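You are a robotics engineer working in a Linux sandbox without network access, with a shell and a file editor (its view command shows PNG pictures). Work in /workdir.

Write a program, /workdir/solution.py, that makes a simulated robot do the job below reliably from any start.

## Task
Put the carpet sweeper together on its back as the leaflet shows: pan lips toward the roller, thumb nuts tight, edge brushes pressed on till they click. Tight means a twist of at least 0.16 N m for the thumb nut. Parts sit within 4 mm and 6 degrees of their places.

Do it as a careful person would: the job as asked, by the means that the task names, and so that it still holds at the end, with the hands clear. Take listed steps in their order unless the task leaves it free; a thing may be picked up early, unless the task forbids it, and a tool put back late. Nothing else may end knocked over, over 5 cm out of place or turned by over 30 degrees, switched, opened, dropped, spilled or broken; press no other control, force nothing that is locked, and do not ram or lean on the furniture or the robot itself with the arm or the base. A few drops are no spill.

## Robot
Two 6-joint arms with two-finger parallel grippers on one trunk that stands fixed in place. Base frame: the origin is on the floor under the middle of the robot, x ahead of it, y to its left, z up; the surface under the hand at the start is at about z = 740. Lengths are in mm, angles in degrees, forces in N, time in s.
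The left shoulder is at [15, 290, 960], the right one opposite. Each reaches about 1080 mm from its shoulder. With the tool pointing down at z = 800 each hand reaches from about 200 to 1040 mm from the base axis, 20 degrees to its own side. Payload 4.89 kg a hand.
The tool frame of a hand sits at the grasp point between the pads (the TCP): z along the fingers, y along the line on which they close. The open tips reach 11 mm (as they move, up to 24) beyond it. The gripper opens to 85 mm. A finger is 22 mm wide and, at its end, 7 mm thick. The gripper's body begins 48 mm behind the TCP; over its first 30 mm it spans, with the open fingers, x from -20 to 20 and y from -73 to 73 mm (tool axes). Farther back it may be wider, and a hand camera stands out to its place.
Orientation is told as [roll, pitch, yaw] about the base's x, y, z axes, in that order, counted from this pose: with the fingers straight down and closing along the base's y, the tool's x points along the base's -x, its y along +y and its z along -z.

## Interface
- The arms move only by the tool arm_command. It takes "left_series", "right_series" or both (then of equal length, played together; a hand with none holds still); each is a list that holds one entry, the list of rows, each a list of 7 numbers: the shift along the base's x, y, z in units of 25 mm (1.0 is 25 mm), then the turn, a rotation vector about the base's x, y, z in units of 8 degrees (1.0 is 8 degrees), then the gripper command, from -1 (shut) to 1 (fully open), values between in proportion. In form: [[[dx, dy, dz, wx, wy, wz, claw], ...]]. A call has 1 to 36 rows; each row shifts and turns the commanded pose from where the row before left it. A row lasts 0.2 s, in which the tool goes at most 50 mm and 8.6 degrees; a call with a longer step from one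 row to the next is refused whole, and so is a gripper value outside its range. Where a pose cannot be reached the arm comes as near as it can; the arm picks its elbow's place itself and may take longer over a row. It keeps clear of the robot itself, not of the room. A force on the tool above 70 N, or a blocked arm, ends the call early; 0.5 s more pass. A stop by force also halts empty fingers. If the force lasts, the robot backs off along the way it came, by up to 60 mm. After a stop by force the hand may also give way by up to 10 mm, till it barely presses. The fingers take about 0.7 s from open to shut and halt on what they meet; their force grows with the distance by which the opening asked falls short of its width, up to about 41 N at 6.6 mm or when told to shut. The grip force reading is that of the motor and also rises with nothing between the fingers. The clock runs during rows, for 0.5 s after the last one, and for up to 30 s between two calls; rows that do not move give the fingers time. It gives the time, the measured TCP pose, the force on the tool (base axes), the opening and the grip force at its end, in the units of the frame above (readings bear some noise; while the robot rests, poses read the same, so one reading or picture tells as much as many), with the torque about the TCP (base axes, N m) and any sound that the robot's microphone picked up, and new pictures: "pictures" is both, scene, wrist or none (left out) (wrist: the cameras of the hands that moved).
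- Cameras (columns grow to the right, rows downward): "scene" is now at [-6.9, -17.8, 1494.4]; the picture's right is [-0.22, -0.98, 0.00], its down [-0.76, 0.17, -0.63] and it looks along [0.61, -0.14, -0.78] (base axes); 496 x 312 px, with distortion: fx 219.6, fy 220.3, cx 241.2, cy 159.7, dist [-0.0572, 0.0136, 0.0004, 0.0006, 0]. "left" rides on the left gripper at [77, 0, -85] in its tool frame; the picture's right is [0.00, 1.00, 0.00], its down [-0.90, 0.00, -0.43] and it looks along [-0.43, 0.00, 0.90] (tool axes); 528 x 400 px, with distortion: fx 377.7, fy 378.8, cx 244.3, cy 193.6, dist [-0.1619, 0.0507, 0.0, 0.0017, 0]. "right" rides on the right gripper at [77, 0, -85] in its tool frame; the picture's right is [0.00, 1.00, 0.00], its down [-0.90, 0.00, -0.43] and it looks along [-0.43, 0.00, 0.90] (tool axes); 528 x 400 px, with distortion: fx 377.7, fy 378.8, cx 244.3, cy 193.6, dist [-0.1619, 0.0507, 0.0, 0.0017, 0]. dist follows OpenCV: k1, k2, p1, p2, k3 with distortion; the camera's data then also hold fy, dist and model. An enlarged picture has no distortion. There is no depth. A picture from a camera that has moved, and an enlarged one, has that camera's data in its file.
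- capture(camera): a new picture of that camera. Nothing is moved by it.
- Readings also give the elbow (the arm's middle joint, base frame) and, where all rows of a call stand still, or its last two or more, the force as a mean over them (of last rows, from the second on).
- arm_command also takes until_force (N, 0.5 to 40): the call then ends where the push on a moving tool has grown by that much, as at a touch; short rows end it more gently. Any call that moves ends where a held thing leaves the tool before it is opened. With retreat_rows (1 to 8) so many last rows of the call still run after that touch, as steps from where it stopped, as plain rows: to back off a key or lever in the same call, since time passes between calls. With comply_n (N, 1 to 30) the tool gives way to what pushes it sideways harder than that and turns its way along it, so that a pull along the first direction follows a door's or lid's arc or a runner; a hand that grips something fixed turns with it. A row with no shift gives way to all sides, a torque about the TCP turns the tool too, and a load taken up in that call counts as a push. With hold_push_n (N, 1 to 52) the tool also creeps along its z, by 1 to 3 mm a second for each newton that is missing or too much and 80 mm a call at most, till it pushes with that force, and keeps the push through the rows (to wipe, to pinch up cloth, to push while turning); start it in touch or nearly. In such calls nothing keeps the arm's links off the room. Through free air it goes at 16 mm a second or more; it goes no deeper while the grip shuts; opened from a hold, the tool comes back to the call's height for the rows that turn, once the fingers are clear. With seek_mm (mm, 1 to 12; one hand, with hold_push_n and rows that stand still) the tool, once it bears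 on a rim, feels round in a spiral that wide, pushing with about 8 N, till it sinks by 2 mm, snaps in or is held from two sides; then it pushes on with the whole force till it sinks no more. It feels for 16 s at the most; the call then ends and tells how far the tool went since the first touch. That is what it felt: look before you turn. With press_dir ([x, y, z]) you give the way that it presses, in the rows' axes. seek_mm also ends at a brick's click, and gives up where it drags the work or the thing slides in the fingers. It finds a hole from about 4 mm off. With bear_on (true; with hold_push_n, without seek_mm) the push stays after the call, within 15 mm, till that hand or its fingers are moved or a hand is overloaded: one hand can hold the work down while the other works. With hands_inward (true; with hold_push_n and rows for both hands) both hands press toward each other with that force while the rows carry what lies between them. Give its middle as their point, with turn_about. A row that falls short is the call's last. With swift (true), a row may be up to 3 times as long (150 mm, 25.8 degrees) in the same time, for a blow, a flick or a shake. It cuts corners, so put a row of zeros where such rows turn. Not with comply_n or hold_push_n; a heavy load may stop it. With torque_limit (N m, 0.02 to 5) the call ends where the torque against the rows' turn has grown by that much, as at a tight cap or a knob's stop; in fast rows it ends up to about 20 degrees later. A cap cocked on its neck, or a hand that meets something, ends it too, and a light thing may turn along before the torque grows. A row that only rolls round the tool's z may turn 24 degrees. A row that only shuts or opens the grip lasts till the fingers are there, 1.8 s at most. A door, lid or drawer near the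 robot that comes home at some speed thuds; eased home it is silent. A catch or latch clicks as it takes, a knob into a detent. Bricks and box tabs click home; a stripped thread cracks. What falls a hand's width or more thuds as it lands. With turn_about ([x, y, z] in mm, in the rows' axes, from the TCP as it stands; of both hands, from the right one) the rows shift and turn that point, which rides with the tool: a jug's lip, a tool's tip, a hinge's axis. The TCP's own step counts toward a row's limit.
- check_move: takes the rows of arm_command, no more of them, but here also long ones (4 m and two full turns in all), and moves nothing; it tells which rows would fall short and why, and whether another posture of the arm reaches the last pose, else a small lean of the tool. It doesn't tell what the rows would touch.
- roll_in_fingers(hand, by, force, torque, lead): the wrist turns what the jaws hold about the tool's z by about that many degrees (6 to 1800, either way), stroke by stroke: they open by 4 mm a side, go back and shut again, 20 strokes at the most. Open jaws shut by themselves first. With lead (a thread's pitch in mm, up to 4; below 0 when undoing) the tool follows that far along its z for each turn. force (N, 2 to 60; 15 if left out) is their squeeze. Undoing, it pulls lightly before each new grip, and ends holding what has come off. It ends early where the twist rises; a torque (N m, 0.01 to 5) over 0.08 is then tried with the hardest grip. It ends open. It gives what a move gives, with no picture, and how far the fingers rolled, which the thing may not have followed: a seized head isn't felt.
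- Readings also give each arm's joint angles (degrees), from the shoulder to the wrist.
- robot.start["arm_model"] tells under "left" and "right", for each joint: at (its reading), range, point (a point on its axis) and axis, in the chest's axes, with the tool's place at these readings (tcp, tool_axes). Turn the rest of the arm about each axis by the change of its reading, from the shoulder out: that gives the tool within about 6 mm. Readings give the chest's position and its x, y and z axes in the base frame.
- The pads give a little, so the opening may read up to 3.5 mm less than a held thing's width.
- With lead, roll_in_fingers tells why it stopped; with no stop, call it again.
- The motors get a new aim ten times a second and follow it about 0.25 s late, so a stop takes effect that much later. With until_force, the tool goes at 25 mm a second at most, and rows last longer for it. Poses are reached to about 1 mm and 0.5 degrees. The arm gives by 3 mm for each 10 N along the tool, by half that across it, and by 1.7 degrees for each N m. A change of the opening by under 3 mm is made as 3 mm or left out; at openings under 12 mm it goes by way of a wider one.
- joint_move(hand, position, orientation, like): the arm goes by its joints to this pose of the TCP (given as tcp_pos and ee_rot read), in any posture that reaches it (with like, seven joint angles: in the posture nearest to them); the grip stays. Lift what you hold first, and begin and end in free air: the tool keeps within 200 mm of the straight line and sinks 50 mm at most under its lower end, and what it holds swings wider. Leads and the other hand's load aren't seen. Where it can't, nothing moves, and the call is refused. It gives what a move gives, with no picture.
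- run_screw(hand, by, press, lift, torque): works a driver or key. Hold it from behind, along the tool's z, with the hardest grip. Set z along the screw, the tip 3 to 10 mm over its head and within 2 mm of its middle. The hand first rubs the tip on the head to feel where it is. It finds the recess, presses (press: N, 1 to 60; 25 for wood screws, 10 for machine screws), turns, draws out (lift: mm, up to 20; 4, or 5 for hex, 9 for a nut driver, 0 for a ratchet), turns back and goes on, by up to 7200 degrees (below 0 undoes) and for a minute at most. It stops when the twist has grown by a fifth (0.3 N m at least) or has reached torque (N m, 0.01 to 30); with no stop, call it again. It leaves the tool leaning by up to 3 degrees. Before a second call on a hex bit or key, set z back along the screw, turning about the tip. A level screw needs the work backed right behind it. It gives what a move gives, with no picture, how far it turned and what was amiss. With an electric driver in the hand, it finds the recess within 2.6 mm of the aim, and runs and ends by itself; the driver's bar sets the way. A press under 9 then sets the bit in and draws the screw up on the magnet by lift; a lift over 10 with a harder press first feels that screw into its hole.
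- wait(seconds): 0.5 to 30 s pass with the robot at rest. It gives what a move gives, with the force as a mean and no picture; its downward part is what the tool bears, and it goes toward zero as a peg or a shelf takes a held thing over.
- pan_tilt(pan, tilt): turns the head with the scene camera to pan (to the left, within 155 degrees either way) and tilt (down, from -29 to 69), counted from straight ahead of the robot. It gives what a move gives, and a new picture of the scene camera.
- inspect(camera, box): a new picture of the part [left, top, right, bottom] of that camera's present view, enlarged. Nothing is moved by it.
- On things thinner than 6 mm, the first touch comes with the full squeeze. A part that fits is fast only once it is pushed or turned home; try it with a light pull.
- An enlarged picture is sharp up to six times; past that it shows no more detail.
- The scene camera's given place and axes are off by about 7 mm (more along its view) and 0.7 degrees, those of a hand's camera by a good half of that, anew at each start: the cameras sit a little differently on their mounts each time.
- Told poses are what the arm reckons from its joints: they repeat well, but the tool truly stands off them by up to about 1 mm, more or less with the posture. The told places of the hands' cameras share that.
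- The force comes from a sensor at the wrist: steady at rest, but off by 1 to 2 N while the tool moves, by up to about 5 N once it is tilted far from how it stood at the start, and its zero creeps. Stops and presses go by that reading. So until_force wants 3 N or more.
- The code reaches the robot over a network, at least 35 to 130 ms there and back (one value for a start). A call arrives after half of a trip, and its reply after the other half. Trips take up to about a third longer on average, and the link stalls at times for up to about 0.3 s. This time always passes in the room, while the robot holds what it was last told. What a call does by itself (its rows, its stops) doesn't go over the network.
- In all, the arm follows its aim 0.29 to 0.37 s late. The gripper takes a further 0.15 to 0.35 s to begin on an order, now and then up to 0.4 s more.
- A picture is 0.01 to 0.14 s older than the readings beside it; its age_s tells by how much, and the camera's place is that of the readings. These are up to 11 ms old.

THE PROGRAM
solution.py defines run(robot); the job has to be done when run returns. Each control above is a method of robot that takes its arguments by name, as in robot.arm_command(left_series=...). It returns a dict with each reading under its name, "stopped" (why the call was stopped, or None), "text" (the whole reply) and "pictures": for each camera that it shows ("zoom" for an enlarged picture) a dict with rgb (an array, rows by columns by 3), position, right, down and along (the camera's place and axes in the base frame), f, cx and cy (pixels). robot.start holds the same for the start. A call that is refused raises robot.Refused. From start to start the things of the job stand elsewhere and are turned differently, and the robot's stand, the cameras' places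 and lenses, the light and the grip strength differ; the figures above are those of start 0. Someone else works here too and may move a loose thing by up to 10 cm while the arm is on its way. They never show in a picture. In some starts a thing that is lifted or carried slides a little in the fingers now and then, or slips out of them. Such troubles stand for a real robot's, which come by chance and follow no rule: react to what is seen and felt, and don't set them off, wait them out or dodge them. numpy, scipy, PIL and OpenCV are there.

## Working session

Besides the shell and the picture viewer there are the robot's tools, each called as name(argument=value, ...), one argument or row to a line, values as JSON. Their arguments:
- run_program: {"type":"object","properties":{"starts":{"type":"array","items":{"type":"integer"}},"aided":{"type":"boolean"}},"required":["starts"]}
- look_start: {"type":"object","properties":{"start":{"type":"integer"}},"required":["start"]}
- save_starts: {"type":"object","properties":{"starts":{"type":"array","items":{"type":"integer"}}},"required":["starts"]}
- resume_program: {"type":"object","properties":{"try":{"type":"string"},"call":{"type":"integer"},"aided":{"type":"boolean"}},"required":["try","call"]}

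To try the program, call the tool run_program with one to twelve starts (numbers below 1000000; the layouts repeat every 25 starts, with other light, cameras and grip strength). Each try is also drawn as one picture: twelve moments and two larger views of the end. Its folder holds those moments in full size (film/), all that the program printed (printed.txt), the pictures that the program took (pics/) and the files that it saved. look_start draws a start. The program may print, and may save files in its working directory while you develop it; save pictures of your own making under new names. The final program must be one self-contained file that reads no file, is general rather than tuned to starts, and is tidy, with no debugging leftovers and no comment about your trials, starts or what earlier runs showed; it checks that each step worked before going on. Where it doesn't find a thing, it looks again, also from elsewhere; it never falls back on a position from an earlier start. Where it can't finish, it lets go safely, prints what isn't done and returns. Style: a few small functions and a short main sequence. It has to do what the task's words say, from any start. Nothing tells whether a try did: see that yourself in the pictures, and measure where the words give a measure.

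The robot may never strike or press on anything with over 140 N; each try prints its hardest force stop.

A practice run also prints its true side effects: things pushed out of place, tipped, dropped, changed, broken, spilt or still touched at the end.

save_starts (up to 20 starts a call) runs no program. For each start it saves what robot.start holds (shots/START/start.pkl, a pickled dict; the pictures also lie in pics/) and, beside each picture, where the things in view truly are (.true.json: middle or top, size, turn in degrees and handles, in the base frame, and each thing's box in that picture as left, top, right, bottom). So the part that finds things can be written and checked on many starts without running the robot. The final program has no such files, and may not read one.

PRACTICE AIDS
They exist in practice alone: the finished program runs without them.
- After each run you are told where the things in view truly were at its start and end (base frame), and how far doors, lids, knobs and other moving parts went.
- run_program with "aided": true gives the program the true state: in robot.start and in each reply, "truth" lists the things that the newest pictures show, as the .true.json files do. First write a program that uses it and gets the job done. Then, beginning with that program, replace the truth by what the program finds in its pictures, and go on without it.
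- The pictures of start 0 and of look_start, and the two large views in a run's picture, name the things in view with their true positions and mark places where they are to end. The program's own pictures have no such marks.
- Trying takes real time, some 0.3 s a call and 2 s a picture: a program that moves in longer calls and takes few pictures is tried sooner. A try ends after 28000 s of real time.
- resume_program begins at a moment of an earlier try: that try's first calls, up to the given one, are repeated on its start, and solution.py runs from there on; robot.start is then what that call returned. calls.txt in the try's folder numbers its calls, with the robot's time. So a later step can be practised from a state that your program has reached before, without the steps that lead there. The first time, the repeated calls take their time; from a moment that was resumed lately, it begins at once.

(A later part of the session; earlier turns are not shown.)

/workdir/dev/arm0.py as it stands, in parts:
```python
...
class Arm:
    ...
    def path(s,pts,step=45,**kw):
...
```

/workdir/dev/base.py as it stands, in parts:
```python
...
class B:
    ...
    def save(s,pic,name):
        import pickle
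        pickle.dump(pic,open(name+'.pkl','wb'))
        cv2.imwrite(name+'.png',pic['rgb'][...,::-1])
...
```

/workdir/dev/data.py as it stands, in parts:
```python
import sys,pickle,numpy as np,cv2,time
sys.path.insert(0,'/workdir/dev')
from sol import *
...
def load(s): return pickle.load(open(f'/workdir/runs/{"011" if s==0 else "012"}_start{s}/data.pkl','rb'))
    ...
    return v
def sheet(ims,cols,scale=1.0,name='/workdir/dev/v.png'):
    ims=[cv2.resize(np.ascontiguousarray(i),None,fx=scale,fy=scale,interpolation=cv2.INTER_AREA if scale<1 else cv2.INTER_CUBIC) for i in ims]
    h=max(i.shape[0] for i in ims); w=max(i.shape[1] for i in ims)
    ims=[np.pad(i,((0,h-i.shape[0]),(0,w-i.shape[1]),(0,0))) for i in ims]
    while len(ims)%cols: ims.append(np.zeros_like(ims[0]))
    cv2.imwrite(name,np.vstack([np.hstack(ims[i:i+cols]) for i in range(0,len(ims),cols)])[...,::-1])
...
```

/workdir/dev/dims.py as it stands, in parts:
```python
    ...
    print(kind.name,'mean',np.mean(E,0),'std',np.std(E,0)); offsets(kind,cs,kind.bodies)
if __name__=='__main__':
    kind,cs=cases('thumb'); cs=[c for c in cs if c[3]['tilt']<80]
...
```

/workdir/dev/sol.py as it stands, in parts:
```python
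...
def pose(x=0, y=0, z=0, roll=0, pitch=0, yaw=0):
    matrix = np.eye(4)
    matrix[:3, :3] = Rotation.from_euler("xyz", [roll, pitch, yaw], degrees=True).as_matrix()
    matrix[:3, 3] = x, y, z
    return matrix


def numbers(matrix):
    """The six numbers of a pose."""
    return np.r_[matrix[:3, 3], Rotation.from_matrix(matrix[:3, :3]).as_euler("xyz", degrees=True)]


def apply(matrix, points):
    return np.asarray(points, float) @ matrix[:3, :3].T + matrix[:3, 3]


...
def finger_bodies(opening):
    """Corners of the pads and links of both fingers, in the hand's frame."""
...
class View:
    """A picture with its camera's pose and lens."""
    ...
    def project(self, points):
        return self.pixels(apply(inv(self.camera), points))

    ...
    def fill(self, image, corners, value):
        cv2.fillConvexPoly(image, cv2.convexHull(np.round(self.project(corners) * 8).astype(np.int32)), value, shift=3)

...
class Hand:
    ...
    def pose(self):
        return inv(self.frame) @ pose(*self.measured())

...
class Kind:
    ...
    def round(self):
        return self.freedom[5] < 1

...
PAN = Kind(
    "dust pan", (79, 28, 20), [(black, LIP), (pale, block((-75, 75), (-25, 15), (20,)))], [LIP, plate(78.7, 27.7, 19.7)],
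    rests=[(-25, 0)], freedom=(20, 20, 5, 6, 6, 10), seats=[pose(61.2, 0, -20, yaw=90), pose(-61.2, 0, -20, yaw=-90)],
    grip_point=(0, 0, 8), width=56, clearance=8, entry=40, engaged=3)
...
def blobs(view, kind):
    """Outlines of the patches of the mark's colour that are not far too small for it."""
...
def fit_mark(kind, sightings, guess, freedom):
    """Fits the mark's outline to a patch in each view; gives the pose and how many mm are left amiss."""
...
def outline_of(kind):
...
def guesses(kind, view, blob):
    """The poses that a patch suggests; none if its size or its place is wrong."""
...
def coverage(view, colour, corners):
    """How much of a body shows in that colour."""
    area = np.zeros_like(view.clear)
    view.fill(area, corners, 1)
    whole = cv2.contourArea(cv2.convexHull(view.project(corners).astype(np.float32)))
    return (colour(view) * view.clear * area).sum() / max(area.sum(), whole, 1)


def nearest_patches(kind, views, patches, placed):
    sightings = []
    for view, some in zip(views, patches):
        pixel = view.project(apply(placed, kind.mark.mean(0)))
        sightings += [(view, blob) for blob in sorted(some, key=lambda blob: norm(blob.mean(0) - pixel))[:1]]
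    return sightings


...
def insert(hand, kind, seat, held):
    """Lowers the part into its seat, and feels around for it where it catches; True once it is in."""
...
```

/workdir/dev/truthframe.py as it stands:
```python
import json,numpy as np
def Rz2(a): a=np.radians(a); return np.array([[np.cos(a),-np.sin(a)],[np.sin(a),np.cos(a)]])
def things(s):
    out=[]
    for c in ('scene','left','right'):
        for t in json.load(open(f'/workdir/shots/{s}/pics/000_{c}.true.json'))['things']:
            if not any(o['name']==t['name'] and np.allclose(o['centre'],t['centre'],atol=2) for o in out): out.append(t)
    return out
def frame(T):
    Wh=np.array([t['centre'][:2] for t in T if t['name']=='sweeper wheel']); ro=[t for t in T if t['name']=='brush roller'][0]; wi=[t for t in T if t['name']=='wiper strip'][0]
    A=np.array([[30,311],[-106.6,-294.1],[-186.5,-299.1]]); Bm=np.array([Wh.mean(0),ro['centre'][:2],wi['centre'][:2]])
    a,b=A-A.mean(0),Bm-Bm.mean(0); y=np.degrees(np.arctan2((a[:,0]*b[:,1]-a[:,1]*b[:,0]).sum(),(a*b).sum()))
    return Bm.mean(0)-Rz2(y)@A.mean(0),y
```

```bash
cd /workdir; cat dev/src/50_parts.py dev/src/60_bench.py
```

```text
# ---------------------------------------------------------------- the parts

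@dataclass(eq=False)
class Kind:
    """A kind of part. Its own frame has its middle as the origin, and the jaws close on it along y."""
    name: str
    size: tuple             # half of its length, width and height, with the holder that it comes in
    faces: list             # (colour, corners of a convex body); the first is the mark by which it is found
    bodies: list            # convex bodies whose outlines show as edges
    rests: list             # (height of its middle, tilt) for each way in which it may lie
    freedom: tuple          # how far it may be from such a rest, in the six numbers of a pose
    seats: list
    grip_point: tuple
    width: float            # between the pads
    clearance: float        # by how much the jaws open to let go
    entry: float            # this far over its seat it may first meet the shell
    engaged: float          # this far over its seat it is safely in
    evidence: float = 0.4   # share of its edges that has to show
    tolerance: float = 2.3  # mm by which a patch may differ from the mark
    screen: np.ndarray = None   # corners of bristles, which hide the bodies' edges

    def __post_init__(self):
        self.colour, self.mark = self.faces[0]

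    @property
    def round(self):
        return self.freedom[5] < 1

    def solid(self, placed):
        """Points that fill the room which it takes up."""
        return apply(placed, block(*(np.linspace(-half, half, int(half / 3) + 2) for half in self.size)))


def rod(axis, *profile):
    return np.roll(lathe(*profile), axis + 1, 1)


def plate(x, y, z):
    return block((-x, x), (-y, y), np.atleast_1d(z))


LIP = block((-75.5, 75.5), (17.3, 28), (20.2,))
PAN = Kind(
    "dust pan", (79, 28, 20), [(black, LIP), (pale, block((-75, 75), (-25, 15), (20,)))], [LIP, plate(78.7, 27.7, 19.7)],
    rests=[(-25, 0)], freedom=(20, 20, 5, 6, 6, 10), seats=[pose(61.2, 0, -20, yaw=90), pose(-61.2, 0, -20, yaw=-90)],
    grip_point=(0, 0, 8), width=56, clearance=8, entry=40, engaged=3)
CORE = rod(0, (9, -78), (9, 78))
ROLLER = Kind(
    "brush roller", (112, 25, 25), [(yellow, CORE)],
    [CORE, *(rod(0, (8.4, 97.3 * end), (8.4, 109.2 * end)) for end in (1, -1))],
    rests=[(-13, 0)], freedom=(20, 20, 5, 0.01, 3, 10), seats=[pose(0, 0, -10, yaw=90)],
    grip_point=(0, 0, 0), width=50, clearance=4, entry=22, engaged=11, evidence=0.25, screen=rod(0, (25, -62), (25, 62)))
WIPER = Kind(
    "wiper strip", (64, 9, 16), [(yellow, plate(60, 1.5, (-2, 16)))], [plate(60, 1.5, 16)],
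    rests=[(-26, 0)], freedom=(20, 20, 3, 3, 2, 10), seats=[pose(95.2, 0, -2, yaw=90)],
    grip_point=(0, 0, 8), width=3, clearance=11, entry=18, engaged=3)
TREAD = rod(1, (25, -5.3), (25, 5.3))
WHEEL = Kind(
    "wheel", (26, 26, 28), [(black, TREAD[TREAD[:, 2] > 4])],
    [rod(1, (24.6, -6), (25.8, -4.8), (25.8, 4.8), (24.6, 6)),
     *(rod(1, (6.7, 6 * end), (6.7, 15.4 * end), (4, 18.1 * end)) for end in (1, -1))],
    rests=[(-13, 0)], freedom=(20, 20, 4, 4, 0.01, 10), seats=[pose(x, y, -10) for y in (-103, 103) for x in (36, -36)],
    grip_point=(0, 0, 14), width=12, clearance=9, entry=19, engaged=4, tolerance=1.4)
PLATE = plate(93, 22.35, (-1.5, 1.5))
COVER = Kind(
    "axle cover", (93, 30, 6), [(blue, PLATE)],
    [PLATE, *(plate(x, y, 1.5) + [middle * end, 0, 0] for middle, x, y in ((35.9, 26.6, 8.5), (84, 3.4, 3.4)) for end in (1, -1))],
    rests=[(-33, 0)], freedom=(20, 20, 6, 4, 4, 10), seats=[pose(0, y, 1.5) for y in (-103, 103)],
    grip_point=(-42, 0, -1), width=44.7, clearance=7, entry=13, engaged=7)
NUT = Kind(
    "thumb nut", (11.5, 11.5, 6), [(yellow, lathe((10.6, -6), (11.3, -5), (11.3, 5), (10.6, 6)))], [ring(10.6, 6), ring(2.75, 6)],
    rests=[(-40, 0), (-42, 35), (-41, 90)], freedom=(20, 20, 8, 15, 15, 0.01),
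    seats=[pose(x, y, 9) for y in (-103, 103) for x in (84, -84)],
    grip_point=(0, 0, 0.5), width=22.5, clearance=9, entry=10, engaged=7, tolerance=0.95)
BRUSH = Kind(
    "edge brush", (13, 13, 14), [(green, lathe((11, -14), (11, 0), (14.3, 13.5)))], [],
    rests=[(-32, 0), (-41, 81)], freedom=(20, 20, 8, 15, 15, 0.01),
    seats=[pose(x, y, 1.5, yaw=90) for x in (44, -44) for y in (-148, 148)],
    grip_point=(0, 0, -7), width=22, clearance=14, entry=12, engaged=9, screen=lathe((10, 0), (16, 14)))
LEAFLET = (PAN, ROLLER, WIPER, WHEEL, COVER, NUT, BRUSH)


def blobs(view, kind):
    """Outlines of the patches of the mark's colour that are not far too small for it."""
    scale = view.focal[0] / (view.camera[2, 3] - BOARD) * abs(view.camera[2, 2])
    mask = kind.colour(view).astype(np.uint8) * view.clear
    if kind.screen is not None:
        mask = cv2.morphologyEx(mask, cv2.MORPH_CLOSE, np.ones((int(5 * scale) | 1,) * 2, np.uint8))
    mask = cv2.morphologyEx(mask, cv2.MORPH_OPEN, np.ones((int(1.5 * scale) | 1,) * 2, np.uint8))
    contours = cv2.findContours(mask, cv2.RETR_EXTERNAL, cv2.CHAIN_APPROX_NONE)[0]
    return [contour[:, 0] for contour in contours if cv2.contourArea(contour) > 100 * scale ** 2]


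def fit_mark(kind, sightings, guess, freedom):
    """Fits the mark's outline to a patch in each view; gives the pose and how many mm are left amiss."""
    targets = []
    for view, blob in sightings:
        turns = np.radians(cv2.minAreaRect(blob)[2] + np.arange(0, 360, 15))
        ways = np.c_[np.cos(turns), np.sin(turns)]
        extents = blob @ ways.T
        whole = view.shows(blob[extents.argmax(0)] + 3 * ways, 1)
        targets.append((view, ways, extents.max(0) + 0.5, whole, norm(guess[:3, 3] - view.camera[:3, 3]) / view.focal[0]))

    def gaps(trial):
        corners = apply(guess @ pose(*trial), kind.mark)
        found = [(((view.project(corners) @ ways.T).max(0) - extent) * mm, whole) for view, ways, extent, whole, mm in targets]
        return np.concatenate([np.where(whole, gap, np.minimum(gap, 0) + 0.05 * gap) for gap, whole in found])

    best = least_squares(lambda trial: np.r_[gaps(trial), trial / freedom], np.zeros(6),
                         x_scale=freedom, loss="soft_l1", max_nfev=12)
    return guess @ pose(*best.x), np.sqrt(np.mean(best.fun ** 2))


def outline_of(kind):
    def outline(view, placed):
        def contour(corners):
            seen = view.pixels(apply(placed, corners)).astype(np.float32)
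            return cv2.convexHull(seen, returnPoints=False)[:, 0], seen

        spacing = 4 * norm(placed[:3, 3]) / view.focal[0]
        points, directions = dots(np.vstack([loop(body[contour(body)[0]]) for body in kind.bodies]), spacing)
        if kind.screen is None:
            return points, directions
        order, seen = contour(kind.screen)
        free = np.array([cv2.pointPolygonTest(seen[order], pixel, False) < 0 for pixel in view.pixels(apply(placed, points))])
        return points[free], directions[free]
    return outline


def fit_outline(kind, views, guess, freedom, reach):
    """Fits a part's edges near a guess; gives its pose and the share of its edges that were found there."""
    scale = np.mean([view.focal[0] / norm(guess[:3, 3] - view.camera[:3, 3]) for view in views])
    reaches = np.maximum(np.array([reach, reach, reach / 2, reach / 3, 0.5]) * scale, 2)
    best, share = fit_edges(views, lambda trial: [inv(view.camera) @ guess @ pose(*trial) for view in views],
                            outline_of(kind), np.zeros(6), freedom, reaches)
    return guess @ pose(*best), share


def guesses(kind, view, blob):
    """The poses that a patch suggests; none if its size or its place is wrong."""
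    middle, extent = kind.mark.mean(0), np.ptp(kind.mark, axis=0)
    for height, tilt in kind.rests:
        centre, sides, yaw = cv2.minAreaRect(view.on_level(blob, height + middle[2])[:, :2].astype(np.float32))
        if on_table(centre) and 0.7 < max(sides) / extent.max() < 2 and min(sides) < 2 * np.median(extent) + 10:
            yaw += 90 * (sides[1] > sides[0])
            for turn in range(0, 360, 60) if tilt else (0, 180) if kind is PAN else (0,):
                yield pose(*centre, height, pitch=tilt, yaw=yaw + turn) @ pose(*-middle[:2])


def on_table(place):
    return -270 < place[0] < (160 if -190 < place[1] < 225 else 330) and abs(place[1]) < 500


def coverage(view, colour, corners):
    """How much of a body shows in that colour."""
    area = np.zeros_like(view.clear)
    view.fill(area, corners, 1)
    whole = cv2.contourArea(cv2.convexHull(view.project(corners).astype(np.float32)))
    return (colour(view) * view.clear * area).sum() / max(area.sum(), whole, 1)


def nearest_patches(kind, views, patches, placed):
    sightings = []
    for view, some in zip(views, patches):
        pixel = view.project(apply(placed, kind.mark.mean(0)))
        sightings += [(view, blob) for blob in sorted(some, key=lambda blob: norm(blob.mean(0) - pixel))[:1]]
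    return sightings


def find_parts(kind, views, near=None):
    """The poses of the parts of this kind that the views show, the best match first."""
    patches = [blobs(view, kind) for view in views]
    found = []
    for blob in patches[0]:
        fits = [fit_mark(kind, [(views[0], blob)] + nearest_patches(kind, views[1:], patches[1:], start), start, kind.freedom)
                for start in guesses(kind, views[0], blob) if near is None or apart(start, near) < 45]
        fits = [(placed, amiss) for placed, amiss in fits if amiss < kind.tolerance
                and all(coverage(views[0], colour, apply(placed, corners)) > 0.45 for colour, corners in kind.faces)]
        found += sorted(fits, key=lambda fit: fit[1])[:1]
    return [placed for placed, _ in sorted(found, key=lambda fit: fit[1])]


def refine(kind, views, guess, freedom, reach=2.5):
    """The exact pose of a part that is close to a guess; None if it is not there."""
    if kind.bodies:
        placed, share = fit_outline(kind, views, guess, freedom, reach)
        return placed if share > kind.evidence else None
    sightings = nearest_patches(kind, views, [blobs(view, kind) for view in views], guess)
    placed, amiss = fit_mark(kind, sightings, guess, freedom) if sightings else (None, np.inf)
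    return placed if amiss < kind.tolerance else None


# ---------------------------------------------------------------- what lies where

SURVEY = [("left", pose(0, 290, 230)), ("left", pose(-200, 220, 230)),
          ("right", pose(-200, -20, 230)), ("right", pose(-200, -240, 230)), ("right", pose(0, -290, 230))]
SHELL = np.vstack([block(np.linspace(-99, 99, 34), np.linspace(-129, 129, 44), np.linspace(BOARD, 0, 8)),
                   block(np.r_[-58:-29:7, 30:59:7], np.r_[-161:-128:8, 129:162:8], (-20, -12))])


class Bench:
    """The two hands, and what is known of the things before them."""

    def __init__(self, robot):
        frame = find_shell(robot)
        self.hands = {side: Hand(robot, side, frame) for side in SIDES}
        self.loose = {kind: [] for kind in LEAFLET}
        self.fitted = []
        self.holders = [SHELL]
        self.surveys = 0

    def use(self, side):
        for hand in self.hands.values():
            if hand.side != side:
                hand.park()
        return self.hands[side]

    def survey(self, kinds):
        """Looks over the whole board for loose parts, from other places each time."""
        shift = (pose(), pose(50, 70, 10), pose(90, -70, 0), pose(-20, 130, -20))[self.surveys % 4]
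        self.surveys += 1
        views = []
        for side, stand in SURVEY:
            hand = self.use(side)
            hand.visit(shift @ stand)
            views.append(hand.look())
        for kind in kinds:
            found = [(apart(placed, view.camera), placed) for view in views for placed in find_parts(kind, [view])]
            taken = [seat for fitted, seat in self.fitted if fitted is kind]
            self.loose[kind] = []
            for _, placed in sorted(found, key=lambda sighting: sighting[0]):
                if all(apart(placed, other) > (21 if kind.round else 30) for other in taken + self.loose[kind]):
                    self.loose[kind].append(placed)

    def clutter(self):
        return cKDTree(np.vstack(self.holders + [kind.solid(placed) for kind in LEAFLET for placed in self.loose[kind]]))


def look_closely(hand, kind, placed):
    """Two enlarged views of a place, from either side of it."""
    length, heading = 2 * kind.size[0], 0 if kind.round else wrap(numbers(placed)[5], 180)
    views = []
    for turn in sorted((heading - 28, heading + 28), key=lambda yaw: abs(yaw - numbers(hand.pose())[5])):
        hand.visit(pose(*placed[:3, 3], yaw=turn) @ pose(min(0, 62 - length / 2), 0, max(85, 0.56 * length)))
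        views.append(hand.zoom(apply(placed, block(*((-half - 18, half + 18) for half in kind.size)))))
    return views


def locate(hand, kind, rough):
    """The exact pose of the part that was seen about there; None if it is gone."""
    views = look_closely(hand, kind, rough)
    for placed in sorted(find_parts(kind, views, near=rough), key=lambda placed: apart(placed, rough)):
        exact = placed if kind.round and tilt(placed) > 50 else refine(kind, views, placed, kind.freedom)
        if exact is not None:
            return exact
    return None


def sits(hand, kind, seat):
    """Whether the part is seen to lie in its seat."""
    placed = refine(kind, look_closely(hand, kind, seat), seat, kind.freedom)
    return placed is not None and norm(placed[:3, 3] - seat[:3, 3]) < 3.5 and tilt(placed) < 5
```

```bash
cd /workdir; cat dev/src/70_plan.py dev/src/80_handle.py dev/hook.py dev/opt.py dev/build.sh
```

```text
# ---------------------------------------------------------------- choosing a grip

@dataclass
class Plan:
    cost: float
    hand: Hand
    part: np.ndarray
    grasp: np.ndarray       # the hand's pose in the part's frame
    seat: np.ndarray        # None if the part has to be set down and taken anew


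def awkwardness(hand, target):
    """A price for a pose of the hand; infinite where the arm's reach, its wrist or its camera rule it out."""
    if tilt(target) > 60:
        return np.inf
    _, _, height, roll, pitch, yaw = numbers(target)
    if abs(yaw) > 121 or abs(roll) > 16 or not -25 < pitch < 49:
        return np.inf
    slack = min(hand.slack(target), hand.slack(pose(z=TRAVEL_HEIGHT - height) @ target))
    return np.inf if slack < 10 else 0.5 * max(0, 60 - slack) + 0.05 * abs(yaw) + 0.5 * abs(roll) - 0.01 * slack


def crowding(clutter, target, opening):
    """A price for how near the open fingers and the camera come to other things."""
    fingers = block((-11, 0, 11), (opening / 2, opening / 2 + 7, opening / 2 + 13), np.r_[3:40:9] - tip_reach(opening))
    body = np.vstack([fingers, fingers * [1, -1, 1], block((-100, -70, -35, 0, 35), (-35, 0, 35), (65, 95)),
                      block((-40, 40), (-40, 40), (130, 170))])
    return 6 * max(0, 12 - clutter.query(apply(target, body), distance_upper_bound=20)[0].min())


def at_rest(kind, placed):
    """The pose without the small tilt that is only noise; a round part's x axis is laid along its tilt."""
    if tilt(placed) < (8 if kind.round else 2.5):
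        return pose(*placed[:3, 3], yaw=0 if kind.round else numbers(placed)[5])
    return pose(*placed[:3, 3], pitch=tilt(placed), yaw=bearing(placed[:3, 2])) if kind.round else placed


def grasps(kind, part):
    """Grips that keep the finger tips off the ground: (price, spin about the part's z, hand pose, is it square on)."""
    spins = range(0, 360, 30) if kind.round and tilt(part) == 0 else (0, 180)
    leans = range(-168, 169, 12) if kind.round and tilt(part) else (0,) if kind.round else (0, 12, -12, 24, -24)
    tips = block(np.linspace(-11.5, 11.5, 7), (-kind.width / 2 - 4, kind.width / 2 + 4), (-tip_reach(kind.width),))
    for spin, lean, shift in product(spins, leans, (0, -3.5, 3.5) if kind.round else (0,)):
        grasp = pose(yaw=spin) @ pose(*kind.grip_point, pitch=lean) @ pose(shift, 0, tip_reach(kind.width) - 4)
        corners = apply(part @ grasp, tips)
        lift = max(0, np.max(ground(corners) + 1.5 - corners[:, 2])) if kind.round else 0
        yield 0.7 * abs(lean) + 2 * abs(shift) + 10 * lift, spin, grasp @ pose(z=lift), lean == shift == 0 and lift < 2


def plan_for(hands, clutter, kind, part, seat):
    """The cheapest way for one of the hands to bring this part to this seat."""
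    part = at_rest(kind, part)
    plans = [Plan(np.inf, None, part, None, None)]
    for (price, spin, grasp, square), hand in product(grasps(kind, part), hands):
        cost = price + awkwardness(hand, part @ grasp)
        if cost < np.inf:
            cost += crowding(clutter, part @ grasp, kind.width + 12)
            if kind not in (WIPER, WHEEL):
                plans.append(Plan(cost + 120, hand, part, grasp, None))
            if square or kind is not NUT:
                for turn in (0,) if kind is PAN else (-spin, 180 - spin):
                    turned = seat @ pose(yaw=turn)
                    plans.append(Plan(cost + awkwardness(hand, turned @ grasp), hand, part, grasp, turned))
    return min(plans, key=lambda plan: plan.cost)


def choose(bench, kind, seat):
    """Takes the handiest loose part off the list and looks at it closely; None if it is no longer there."""
    loose, plans = bench.loose[kind], []
    for _ in range(len(loose)):
        part = loose.pop(0)
        plans.append(plan_for(bench.hands.values(), bench.clutter(), kind, part, seat))
        loose.append(part)
    best = int(np.argmin([plan.cost for plan in plans]))
    rough = loose.pop(best)
    if plans[best].hand is None:
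        return None
    hand = bench.use(plans[best].hand.side)
    part = locate(hand, kind, rough)
    if part is None:
        return None
    plan = plan_for(bench.hands.values(), bench.clutter(), kind, part, seat)
    same = plan_for([hand], bench.clutter(), kind, part, seat)
    return None if plan.hand is None else same if same.cost < plan.cost + 30 else plan


# ---------------------------------------------------------------- handling

SEARCH = [(0, 0), (0.9, 0), (-0.9, 0), (0, 0.9), (0, -0.9), (1, 1), (-1, 1), (-1, -1), (1, -1),
          (2, 0), (-2, 0), (0, 2), (0, -2), (1.8, 1.8), (-1.8, 1.8), (-1.8, -1.8), (1.8, -1.8)]


def holds(hand, kind):
    return abs(hand.width() - kind.width) < min(4, kind.width / 2)


def let_go(hand, kind):
    """Opens the jaws a little and draws the hand back along its fingers."""
    hand.grip(kind.width + kind.clearance)
    hand.move(hand.pose() @ pose(z=40), step=12)


def pick_up(hand, kind, target):
    hand.opening = kind.width + 12 + 6 * (kind is BRUSH)
    hand.travel(target @ pose(z=2 * kind.size[2] + 8))
    if hand.feel(target):
        hand.grip(0)
        if holds(hand, kind):
            hand.move(pose(z=45) @ hand.pose(), step=12)
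            return holds(hand, kind)
    let_go(hand, kind)
    return False


def pose_in_hand(hand, kind, held):
    """Where the part is in the hand, by a picture; None if it is not seen near where it was gripped."""
    guess = hand.pose() @ held
    view = hand.zoom(apply(guess, block(*((-half - 8, half + 8) for half in kind.size))))
    spin = pose(yaw=-numbers(held)[5]) if kind.round else np.eye(4)
    placed = refine(kind, [view], guess @ spin, np.minimum(kind.freedom, (4, 1, 3, 0.5, 4, 0.5)), reach=3.5)
    return None if placed is None else inv(hand.pose()) @ placed @ inv(spin)


def insert(hand, kind, seat, held):
    """Lowers the part into its seat, and feels around for it where it catches; True once it is in."""
    for x, y in SEARCH:
        target = pose(x, y) @ seat @ inv(held)
        height = kind.entry + 4 if x == y == 0 else (hand.pose() @ held)[2, 3] - seat[2, 3] + 3
        hand.move(pose(z=height) @ target, step=10)
        hand.feel(pose(z=-1.5) @ target)
        if not holds(hand, kind):
            return False
        if (hand.pose() @ held)[2, 3] - seat[2, 3] < kind.engaged:
            return True
    return False


def set_down(bench, hand, kind, held):
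    """Stands the part on a free spot of the board that both hands can reach."""
    clutter, lean = bench.clutter(), numbers(inv(held))[4]
    grip = pose(pitch=np.clip(lean, -24, 46) - lean) @ pose(yaw=-numbers(inv(held))[5]) @ inv(held)
    options = []
    for x, y, yaw in product(range(-195, 100, 25), range(-350, 351, 25), (0, 90, -90)):
        spot = pose(x, y, BOARD + kind.size[2], yaw=yaw)
        room = clutter.query(kind.solid(spot)[::5], distance_upper_bound=50)[0].min()
        if room > 12 and np.all(ground(kind.solid(spot)) == BOARD):
            cost = 3 * max(0, 32 - room) + 0.03 * apart(spot, hand.pose()) + awkwardness(hand, spot @ grip)
            cost += crowding(clutter, spot @ grip, kind.width + 20)
            options.append((cost + sum(min(awkwardness(other, spot), 60) for other in bench.hands.values()), spot))
    spot = min(options, key=lambda option: option[0])[1]
    hand.travel(pose(z=25) @ spot @ grip)
    hand.feel(pose(z=-6) @ spot @ grip, force=4)
    let_go(hand, kind)
    bench.loose[kind].append(spot)


def screw_on(hand, seat):
    """Runs the nut down its stud; True once it is tight at the foot of it."""
    for _ in range(5):
        hand.reply = hand.robot.roll_in_fingers(hand=hand.side, by=1800, force=15, torque=0.25, lead=0.8)
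        hand.aim = hand.measured()
        if "torque asked" in (hand.reply["stopped"] or ""):
            return True
    return False


def press_on(hand, seat):
    """Presses the brush onto its peg; True if it clicked."""
    hand.command([np.zeros(6)] * 10, hold_push_n=48)
    hand.aim = hand.measured()
    return "click" in hand.reply["text"]


def carry_in(bench, plan, kind):
    """Takes the part to its seat and fastens it there; True if all went as it should."""
    hand = bench.use(plan.hand.side)
    if not pick_up(hand, kind, plan.part @ plan.grasp):
        return False
    held = inv(plan.grasp)
    if plan.seat is not None:
        hand.travel(pose(z=kind.entry + 22) @ plan.seat @ plan.grasp)
        if not holds(hand, kind):
            return False
        seen = pose_in_hand(hand, kind, held)
        held = held if seen is None else seen
        if insert(hand, kind, plan.seat, held):
            fastened = {NUT: screw_on, BRUSH: press_on}.get(kind, lambda *_: True)(hand, plan.seat)
            let_go(hand, kind)
            return fastened
    if holds(hand, kind):
        set_down(bench, hand, kind, held)
    return False


def fit_part(bench, kind, seat):
    for _ in range(9):
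        if not bench.loose[kind]:
            bench.survey([kind])
        plan = choose(bench, kind, seat) if bench.loose[kind] else None
        if plan is not None:
            done = carry_in(bench, plan, kind)
            if not kind.round:
                bench.holders.append(kind.solid(plan.part)) if kind is not PAN else None
            if done and sits(plan.hand, kind, seat):
                bench.fitted.append((kind, seat))
                return
    raise Failed(f"a {kind.name} could not be fitted")


def run(robot):
    bench = Bench(robot)
    for side in ("right", "left"):
        calibrate(bench.use(side))
        balance_colours(bench.use(side))
    bench.survey(LEAFLET)
    for kind in LEAFLET:
        for seat in kind.seats:
            fit_part(bench, kind, seat)
    for hand in bench.hands.values():
        hand.park()


# ---- dev hooks
import pickle as _pickle, time as _time, traceback as _tb, os as _os
np.set_printoptions(precision=1, suppress=True, linewidth=200)
_T0=_time.time(); _LAST={'t':0,'n':0,'bench':None}; _LOG=open('log.txt','w'); OPT=dict(screw=True,kinds=None)
def DUMP(name, obj): _pickle.dump(obj, open(name+'.pkl','wb'))
def _fmt(o):
    if isinstance(o,np.ndarray): return str(numbers(o) if o.shape==(4,4) else o)
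    if isinstance(o,(Kind,)): return o.name
    if isinstance(o,Hand): return o.side
    if isinstance(o,Plan): return f'Plan({o.cost:.0f},{_fmt(o.hand)},part{_fmt(o.part)},grasp{_fmt(o.grasp)},seat{_fmt(o.seat)})'
    if isinstance(o,View): return f'v{o.n}'
    if isinstance(o,Bench): return ''
    if isinstance(o,(list,tuple)): return '('+','.join(_fmt(x) for x in o)+')'
    if isinstance(o,float): return f'{o:.2f}'
    return str(o)
def LOG(*a): print(f"{_LAST['t']:.0f}/{_LAST.get('c',0)}",*[_fmt(x) for x in a],file=_LOG,flush=True)
class Spy:
    def __init__(s,r): s.r=r; s.start=r.start; s.Refused=r.Refused
    def __getattr__(s,n):
        f=getattr(s.r,n)
        def g(**k):
            o=f(**k); _LAST['reply']=o; _LAST['c']=_LAST.get('c',0)+1
            if 't' in o:
                _LAST['t']=o['t']
                extra=[l.split('; the commanded pose')[0].replace('the force on the tool changed by as much as was asked','touch') for l in o['text'].split('\n') if l and not l.startswith(('left_','right_','chest','head','t:','left joints','right joints','truth'))]
                if extra:
                    side=k.get('hand') or ('left' if 'left_series' in k else 'right'); b=_LAST['bench']
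                    LOG('      *',' | '.join(extra)[:400],inv(b.hands[side].frame)@pose(*o[side+'_tcp_pos'],*o[side+'_ee_rot']) if b else '','w',o[side+'_grip_width'],'F',np.array(o[side+'_wrist_force']))
            return o
        return g
_view0=Hand.view
def _view(self,picture):
    v=_view0(self,picture); _LAST['n']+=1; v.n=_LAST['n']; _os.makedirs('views',exist_ok=True)
    DUMP(f'views/{v.n}',dict(picture=picture,frame=self.frame,mount=self.mount,wood=self.wood,measured=self.measured(),width=self.width(),truth=_LAST['reply'].get('truth'),side=self.side)); _LAST['hand']=self; return v
Hand.view=_view
_TN={'wheel':'sweeper wheel'}
def TRUTH(kind,P):
    T=[t for t in (_LAST['reply'].get('truth') or []) if t['name']==_TN.get(kind.name,kind.name)]
    if T and P is not None:
        F=inv(_LAST['hand'].frame); t=min(T,key=lambda t:norm(apply(F,t['centre'])-P[:3,3])); d=P[:3,3]-apply(F,t['centre'])
        return f"err{d} tilt{t['tilt']}" if norm(d)<40 else ''
    return ''
def _trace(name,indent,args=True):
    f=globals()[name]
    def g(*a,**k):
        r=f(*a,**k); K=[x for x in a if isinstance(x,Kind)]
        LOG(' '*indent+name,*([x for x in a if not isinstance(x,Bench)] if args else []),'->',r,TRUTH(K[0],r[0]) if name in('fit_outline',) else TRUTH(K[0],r) if name=='locate' else ''); return r
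    globals()[name]=g
_fo=fit_outline
def fit_outline(kind,views,guess,freedom,reach):
    r=_fo(kind,views,guess,freedom,reach); LOG('     outline',views,'moved',inv(guess)@r[0],'share',float(r[1]),TRUTH(kind,r[0])); return r
for _n,_i,_a in (('fit_shell',2,False),('locate',3,False),('sits',1,False),('choose',1,False),('pick_up',2,False),('pose_in_hand',2,False),('insert',2,False),('set_down',2,False),('screw_on',2,False),('press_on',2,False),('fit_part',0,True)): _trace(_n,_i,_a)
_B0=Bench.__init__
def _B(self,robot): _B0(self,robot); _LAST['bench']=self
Bench.__init__=_B
_S0=Bench.survey
def _S(self,kinds):
    _S0(self,kinds)
    for k in kinds: LOG('  survey',k,*[f'{np.round(p[:3,3]).astype(int)}t{tilt(p):.0f}' for p in self.loose[k]])
Bench.survey=_S
_run=run
def run(robot):
    global screw_on, LEAFLET
    if not OPT['screw']:
        screw_on=lambda *a: True; NUT.seats=[pose(z=5)@s for s in NUT.seats]; NUT.entry-=5; NUT.engaged-=5
    for k in LEAFLET:
        if OPT['kinds'] and k.name.split()[-1] not in OPT['kinds']: k.seats=[]
    try: _run(Spy(robot))
    except Exception as e: LOG(_tb.format_exc()); print('EXC',repr(e)[:200])
    b=_LAST['bench']; print('fitted',len(b.fitted) if b else 0,'real',round(_time.time()-_T0))
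OPT.update(screw=False)
#!/bin/bash
# build.sh [extra files]: solution.py = src + extras ; dev/sol.py = src
cd /workdir; cat dev/src/*.py > dev/sol.py; cat dev/src/*.py "$@" > solution.py; python3 -m py_compile solution.py
```

```bash
cd /workdir; cat dev/data.py dev/m.py; cat > dev/vw.py <<'E'
import sys,pickle,numpy as np,cv2
sys.path.insert(0,'/workdir/dev')
from sol import *
from PIL import Image
np.set_printoptions(precision=1,suppress=True,linewidth=200)
def raw(run,n): return pickle.load(open(f'/workdir/runs/{run}/views/{n}.pkl','rb'))
def vw(run,n):
    d=raw(run,n); v=View(d['picture'],d['frame'],d['mount'],d['wood']); v.hand=inv(d['frame'])@pose(*d['measured']); v.d=d; v.n=n
    for b in finger_bodies(d['width']): v.fill(v.clear,apply(v.hand,b),0)
    return v
def mont(ims,cols=3,scale=1,out='/workdir/dev/v.png'):
    ims=[cv2.resize(np.ascontiguousarray(i),(int(528*scale),int(400*scale)),interpolation=cv2.INTER_AREA if scale<1 else cv2.INTER_CUBIC) for i in ims]
    while len(ims)%cols: ims.append(np.zeros_like(ims[0]))
    Image.fromarray(np.vstack([np.hstack(ims[i:i+cols]) for i in range(0,len(ims),cols)])).save(out)
def tag(v,text=None):
    im=v.rgb.copy(); cv2.putText(im,str(text or v.n),(5,22),0,0.7,(255,255,0),2); return im
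def over(im,v,kind,P,col=(255,0,255)):
    if kind.bodies: pts=outline_of(kind)(v,inv(v.camera)@P)[0]
    else: pts=kind.mark
    for p in v.project(apply(P,pts)): cv2.circle(im,(int(round(p[0])),int(round(p[1]))),1,col,-1)
    return im
if __name__=='__main__':
    run=sys.argv[1]; ns=[int(a) for a in sys.argv[2:]]
    mont([tag(vw(run,n)) for n in ns],cols=min(3,len(ns)),scale=1 if len(ns)<=6 else 0.8)
E
python3 dev/vw.py 013_start3 42 54 59 62 57 58
```

```text
import sys,pickle,numpy as np,cv2,time
sys.path.insert(0,'/workdir/dev')
from sol import *
import truthframe
np.set_printoptions(precision=2, suppress=True, linewidth=200)
STARTS=[0,2,3,8,11,12,15,17]
def load(s): return pickle.load(open(f'/workdir/runs/{"011" if s==0 else "012"}_start{s}/data.pkl','rb'))
def mk(raw,frame=None,mount=None,wood=WOOD):
    frame=raw['frame'] if frame is None else frame; mount=raw['mount'] if mount is None else mount
    v=View(raw["picture"],frame,mount,wood); v.hand=inv(frame)@pose(*raw['measured']); v.width=raw['width']; v.raw=raw
    for body in finger_bodies(raw['width']): v.fill(v.clear,apply(v.hand,body),0)
    return v
def sheet(ims,cols,scale=1.0,name='/workdir/dev/v.png'):
    ims=[cv2.resize(np.ascontiguousarray(i),None,fx=scale,fy=scale,interpolation=cv2.INTER_AREA if scale<1 else cv2.INTER_CUBIC) for i in ims]
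    h=max(i.shape[0] for i in ims); w=max(i.shape[1] for i in ims)
    ims=[np.pad(i,((0,h-i.shape[0]),(0,w-i.shape[1]),(0,0))) for i in ims]
    while len(ims)%cols: ims.append(np.zeros_like(ims[0]))
    cv2.imwrite(name,np.vstack([np.hstack(ims[i:i+cols]) for i in range(0,len(ims),cols)])[...,::-1])
def draw(im,px,col=(0,255,0)):
    for p in px:
        if np.all(np.abs(p)<5000): cv2.circle(im,tuple(np.round(p*8).astype(int)),5,col,-1,cv2.LINE_AA,3)
    return im
def label(im,t): cv2.putText(im,str(t),(3,16),0,0.55,(0,0,0),3); cv2.putText(im,str(t),(3,16),0,0.55,(255,255,0),1); return im
def ortho(v,G,xr,yr,z,res=5):
    """picture of the plane z of frame G; x to the right, y up; ticks every 5/10 mm"""
    X,Y=np.meshgrid(np.arange(*xr,1/res),np.arange(yr[1],yr[0],-1/res)); px=v.project(apply(G,np.dstack([X,Y,np.full(X.shape,z)]))).astype(np.float32)
    im=cv2.remap((255*(v.rgb/255.)**.6).astype(np.uint8),px[...,0],px[...,1],cv2.INTER_CUBIC)
    for x in range(-200,201,10):
        if xr[0]<x<xr[1]: c=int((x-xr[0])*res); cv2.line(im,(c,0),(c,10),(0,255,0)); cv2.putText(im,str(x),(c-12,22),0,.4,(0,255,0))
    for y in range(-200,201,10):
        if yr[0]<y<yr[1]: c=int((yr[1]-y)*res); cv2.line(im,(0,c),(10,c),(0,255,0)); cv2.putText(im,str(y),(12,c+4),0,.4,(0,255,0))
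    return im
def calib(s,side,D):
    raws=D['cal_'+side]; f,m,share=fit_shell([mk(r) for r in raws]); F=raws[0]['frame']@f
    v=mk(D['sur_'+side][1],F,m); px=v.project(block(np.arange(-225,-100,8),np.arange(-390,390,8),(BOARD,)))
    return F,m,np.median(v.smooth[v.index(px[v.shows(px)])],0)+3
def show(v,kind,P,im=None,col=(0,255,0)):
    im=v.rgb.copy() if im is None else im; pl=inv(v.camera)@P
    return draw(im,v.pixels(apply(pl,outline_of(kind)(v,pl)[0])),col)
KINDS={'dust pan':PAN,'brush roller':ROLLER,'wiper strip':WIPER,'sweeper wheel':WHEEL,'axle cover':COVER,'thumb nut':NUT,'edge brush':BRUSH}
#!/usr/bin/env python3
"""montage: m.py dir cols scale name...  -> dev/v.png (pictures turned by 180 deg with -r)"""
import sys,cv2,numpy as np
a=sys.argv[1:]; rot=False
if a[0]=='-r': rot=True; a=a[1:]
d,c,sc=a[0],int(a[1]),float(a[2]); ims=[]
for n in a[3:]:
    im=cv2.imread(f'{d}/{n}' + ('' if n.endswith('.png') else '.png'))
    if rot: im=im[::-1,::-1]
    im=cv2.resize(im,(int(528*sc),int(400*sc)),interpolation=cv2.INTER_CUBIC if sc>=1 else cv2.INTER_AREA)
    cv2.putText(im,n.split('/')[-1],(3,14),0,0.5,(0,255,255),1); ims.append(im)
while len(ims)%c: ims.append(np.zeros_like(ims[0]))
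cv2.imwrite('/workdir/dev/v.png',np.vstack([np.hstack(ims[i:i+c]) for i in range(0,len(ims),c)]))
```

View /workdir/dev/v.png

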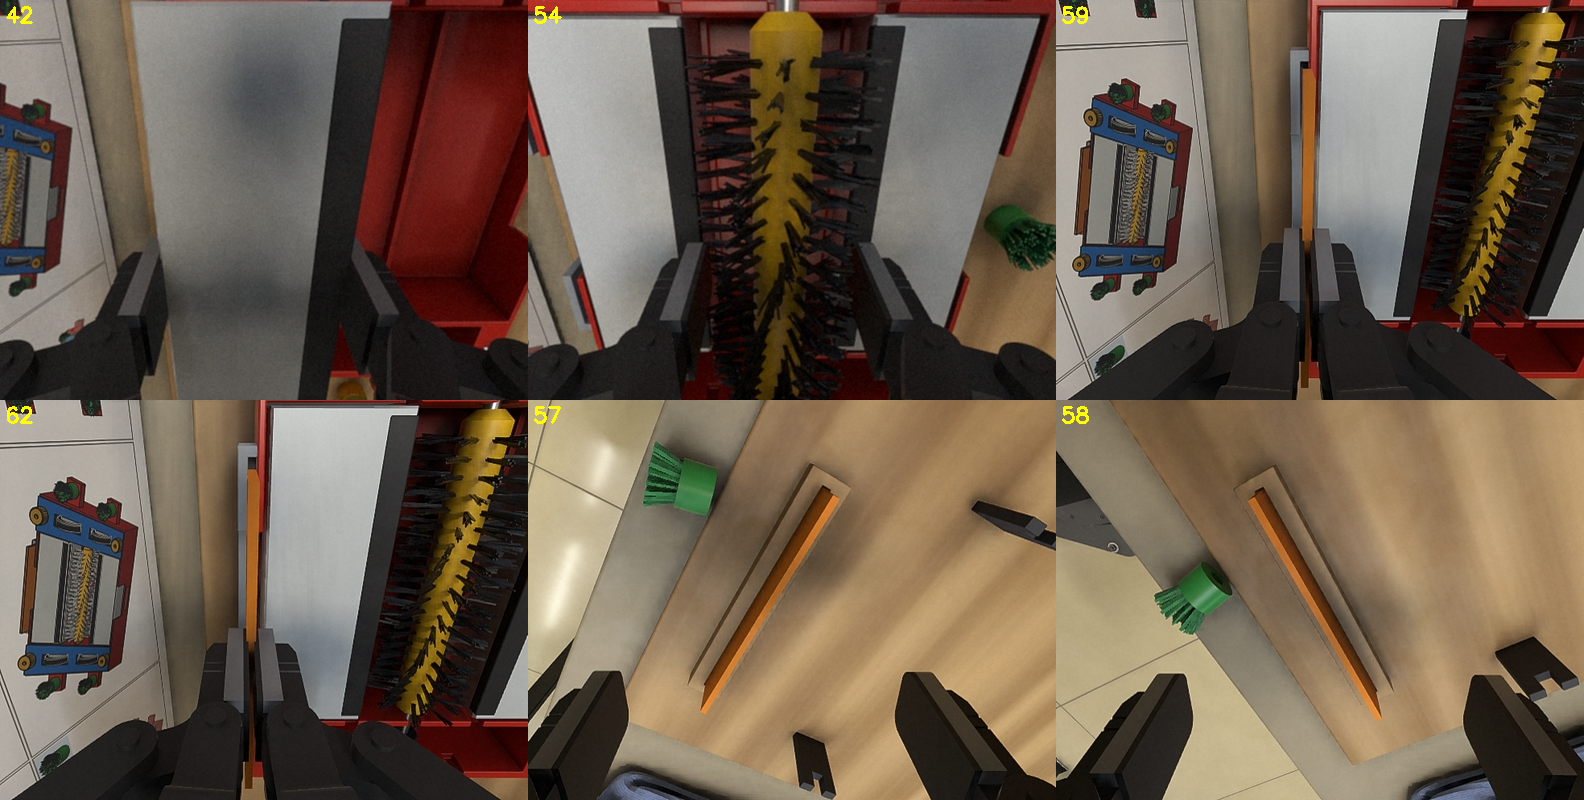

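```bash
cd /workdir; cat > dev/t5.py <<'E'
from vw import *
import sol
run='013_start3'
ims=[]
for a,b in ((20,21),(22,23),(24,25),(31,32),(40,41),(45,46),(47,48)):
    V=[vw(run,a),vw(run,b)]
    patches=[blobs(v,PAN) for v in V]
    print(a,b,V[0].d['side'],numbers(V[0].hand),[len(p) for p in patches])
    for blob in patches[0]:
        for st in guesses(PAN,V[0],blob):
            P,am=fit_mark(PAN,[(V[0],blob)]+nearest_patches(PAN,V[1:],patches[1:],st),st,PAN.freedom)
            print('   ',numbers(st),numbers(P),round(am,2),[round(coverage(V[0],c,apply(P,co)),2) for c,co in PAN.faces])
    for v,p in zip(V,patches):
        im=tag(v); cv2.drawContours(im,[x[:,None] for x in p],-1,(0,255,0),1); ims.append(im)
mont(ims[:8],cols=4,scale=0.75)
E
cd dev; python3 t5.py
```

```text
20 21 left [ -23.8 -285.5   59.9    0.2    0.1  -61.6] [6, 3]
    [  74.3 -299.9  -25.     0.     0.    90.2] [  73.3 -299.2  -28.     2.6   -2.    89.3] 4.16 [np.float64(0.88), np.float64(0.7)]
    [  29.  -300.1  -25.     0.     0.   -89.8] [  27.9 -298.6  -25.8   -3.3    2.2  -90.7] 3.89 [np.float64(0.87), np.float64(0.14)]
    [ -17.  -300.   -25.     0.     0.    89.9] [ -16.3 -299.4  -26.4   -3.9   -2.1   89.4] 4.96 [np.float64(0.9), np.float64(0.86)]
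    [ -62.3 -299.9  -25.     0.     0.   -90.1] [ -63.4 -297.7  -31.     1.1    4.1  -91.3] 4.66 [np.float64(0.82), np.float64(0.0)]
22 23 right [  67.2 -283.7   60.3   -0.1   -0.3  -61.3] [3, 4]
24 25 right [-161.7 -444.1   92.1   -0.1   -0.1  -24.1] [6, 5]
    [-137.4 -479.   -25.     0.     0.     6.5] [-158.9 -469.1   12.7   12.3   19.2   -0.6] 38.59 [np.float64(0.51), np.float64(1.0)]
    [-142.6 -434.   -25.     0.     0.  -173.5] [-169.7 -423.9    9.6   22.2  -27.1 -166.3] 36.21 [np.float64(0.39), np.float64(0.01)]
31 32 left [ -23.5 -286.4   61.4    0.     0.2  -60.5] [4, 4]
    [  74.1 -299.6  -25.     0.     0.    89.6] [  72.6 -299.1  -28.1    3.8   -2.    89.1] 4.02 [np.float64(0.86), np.float64(0.7)]
    [  28.8 -299.3  -25.     0.     0.   -90.4] [  27.2 -298.4  -25.    -4.3    2.   -90.9] 3.79 [np.float64(0.86), np.float64(0.14)]
    [ -16.9 -300.   -25.     0.     0.    89.8] [ -16.4 -299.3  -25.7   -2.6   -1.5   89.7] 3.73 [np.float64(0.94), np.float64(0.86)]
    [ -62.2 -299.8  -25.     0.     0.   -90.2] [ -62.1 -298.6  -28.5    2.2    2.2  -90.6] 3.69 [np.float64(0.9), np.float64(0.0)]
40 41 right [  67.  -314.8   62.1    0.2    0.4   61.5] [4, 6]
    [  74.8 -299.7  -25.     0.     0.    89.8] [  77.1 -299.7  -23.3   -5.3   -0.    89.9] 0.58 [np.float64(0.98), np.float64(1.0)]
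    [  29.5 -299.5  -25.     0.     0.   -90.2] [  32.1 -299.6  -27.6    5.7   -0.   -90.1] 0.59 [np.float64(0.98), np.float64(0.14)]
    [ -17.1 -290.1  -25.     0.     0.    90. ] [ -14.  -289.8  -15.1    0.1   12.6   98.4] 11.15 [np.float64(0.74), np.float64(0.95)]
    [ -62.4 -290.1  -25.     0.     0.   -90. ] [ -65.1 -290.5  -26.1    1.    -7.3  -84.1] 14.32 [np.float64(0.71), np.float64(0.0)]
45 46 left [  21.4 -285.3   59.1    0.1    0.1  -61.3] [1, 3]
    [ -17.1 -293.7  -25.     0.     0.    89.8] [ -11.6 -296.5   -6.3  -10.   -11.3   88.2] 14.05 [np.float64(0.8), np.float64(0.81)]
    [ -62.4 -293.6  -25.     0.     0.   -90.2] [ -45.  -291.9  -19.2   32.9   12.4  -92.2] 15.36 [np.float64(0.92), np.float64(0.0)]
47 48 left [  -8.9 -284.1   60.     0.1    0.  -116.6] [3, 4]
    [ -17.4 -299.7  -25.     0.     0.    89.7] [ -16.7 -299.8  -24.6   -1.     0.    89.9] 0.56 [np.float64(0.9), np.float64(0.98)]
    [ -62.7 -299.5  -25.     0.     0.   -90.3] [ -61.5 -299.7  -26.     2.6   -0.   -90.2] 0.57 [np.float64(0.92), np.float64(0.0)]
```

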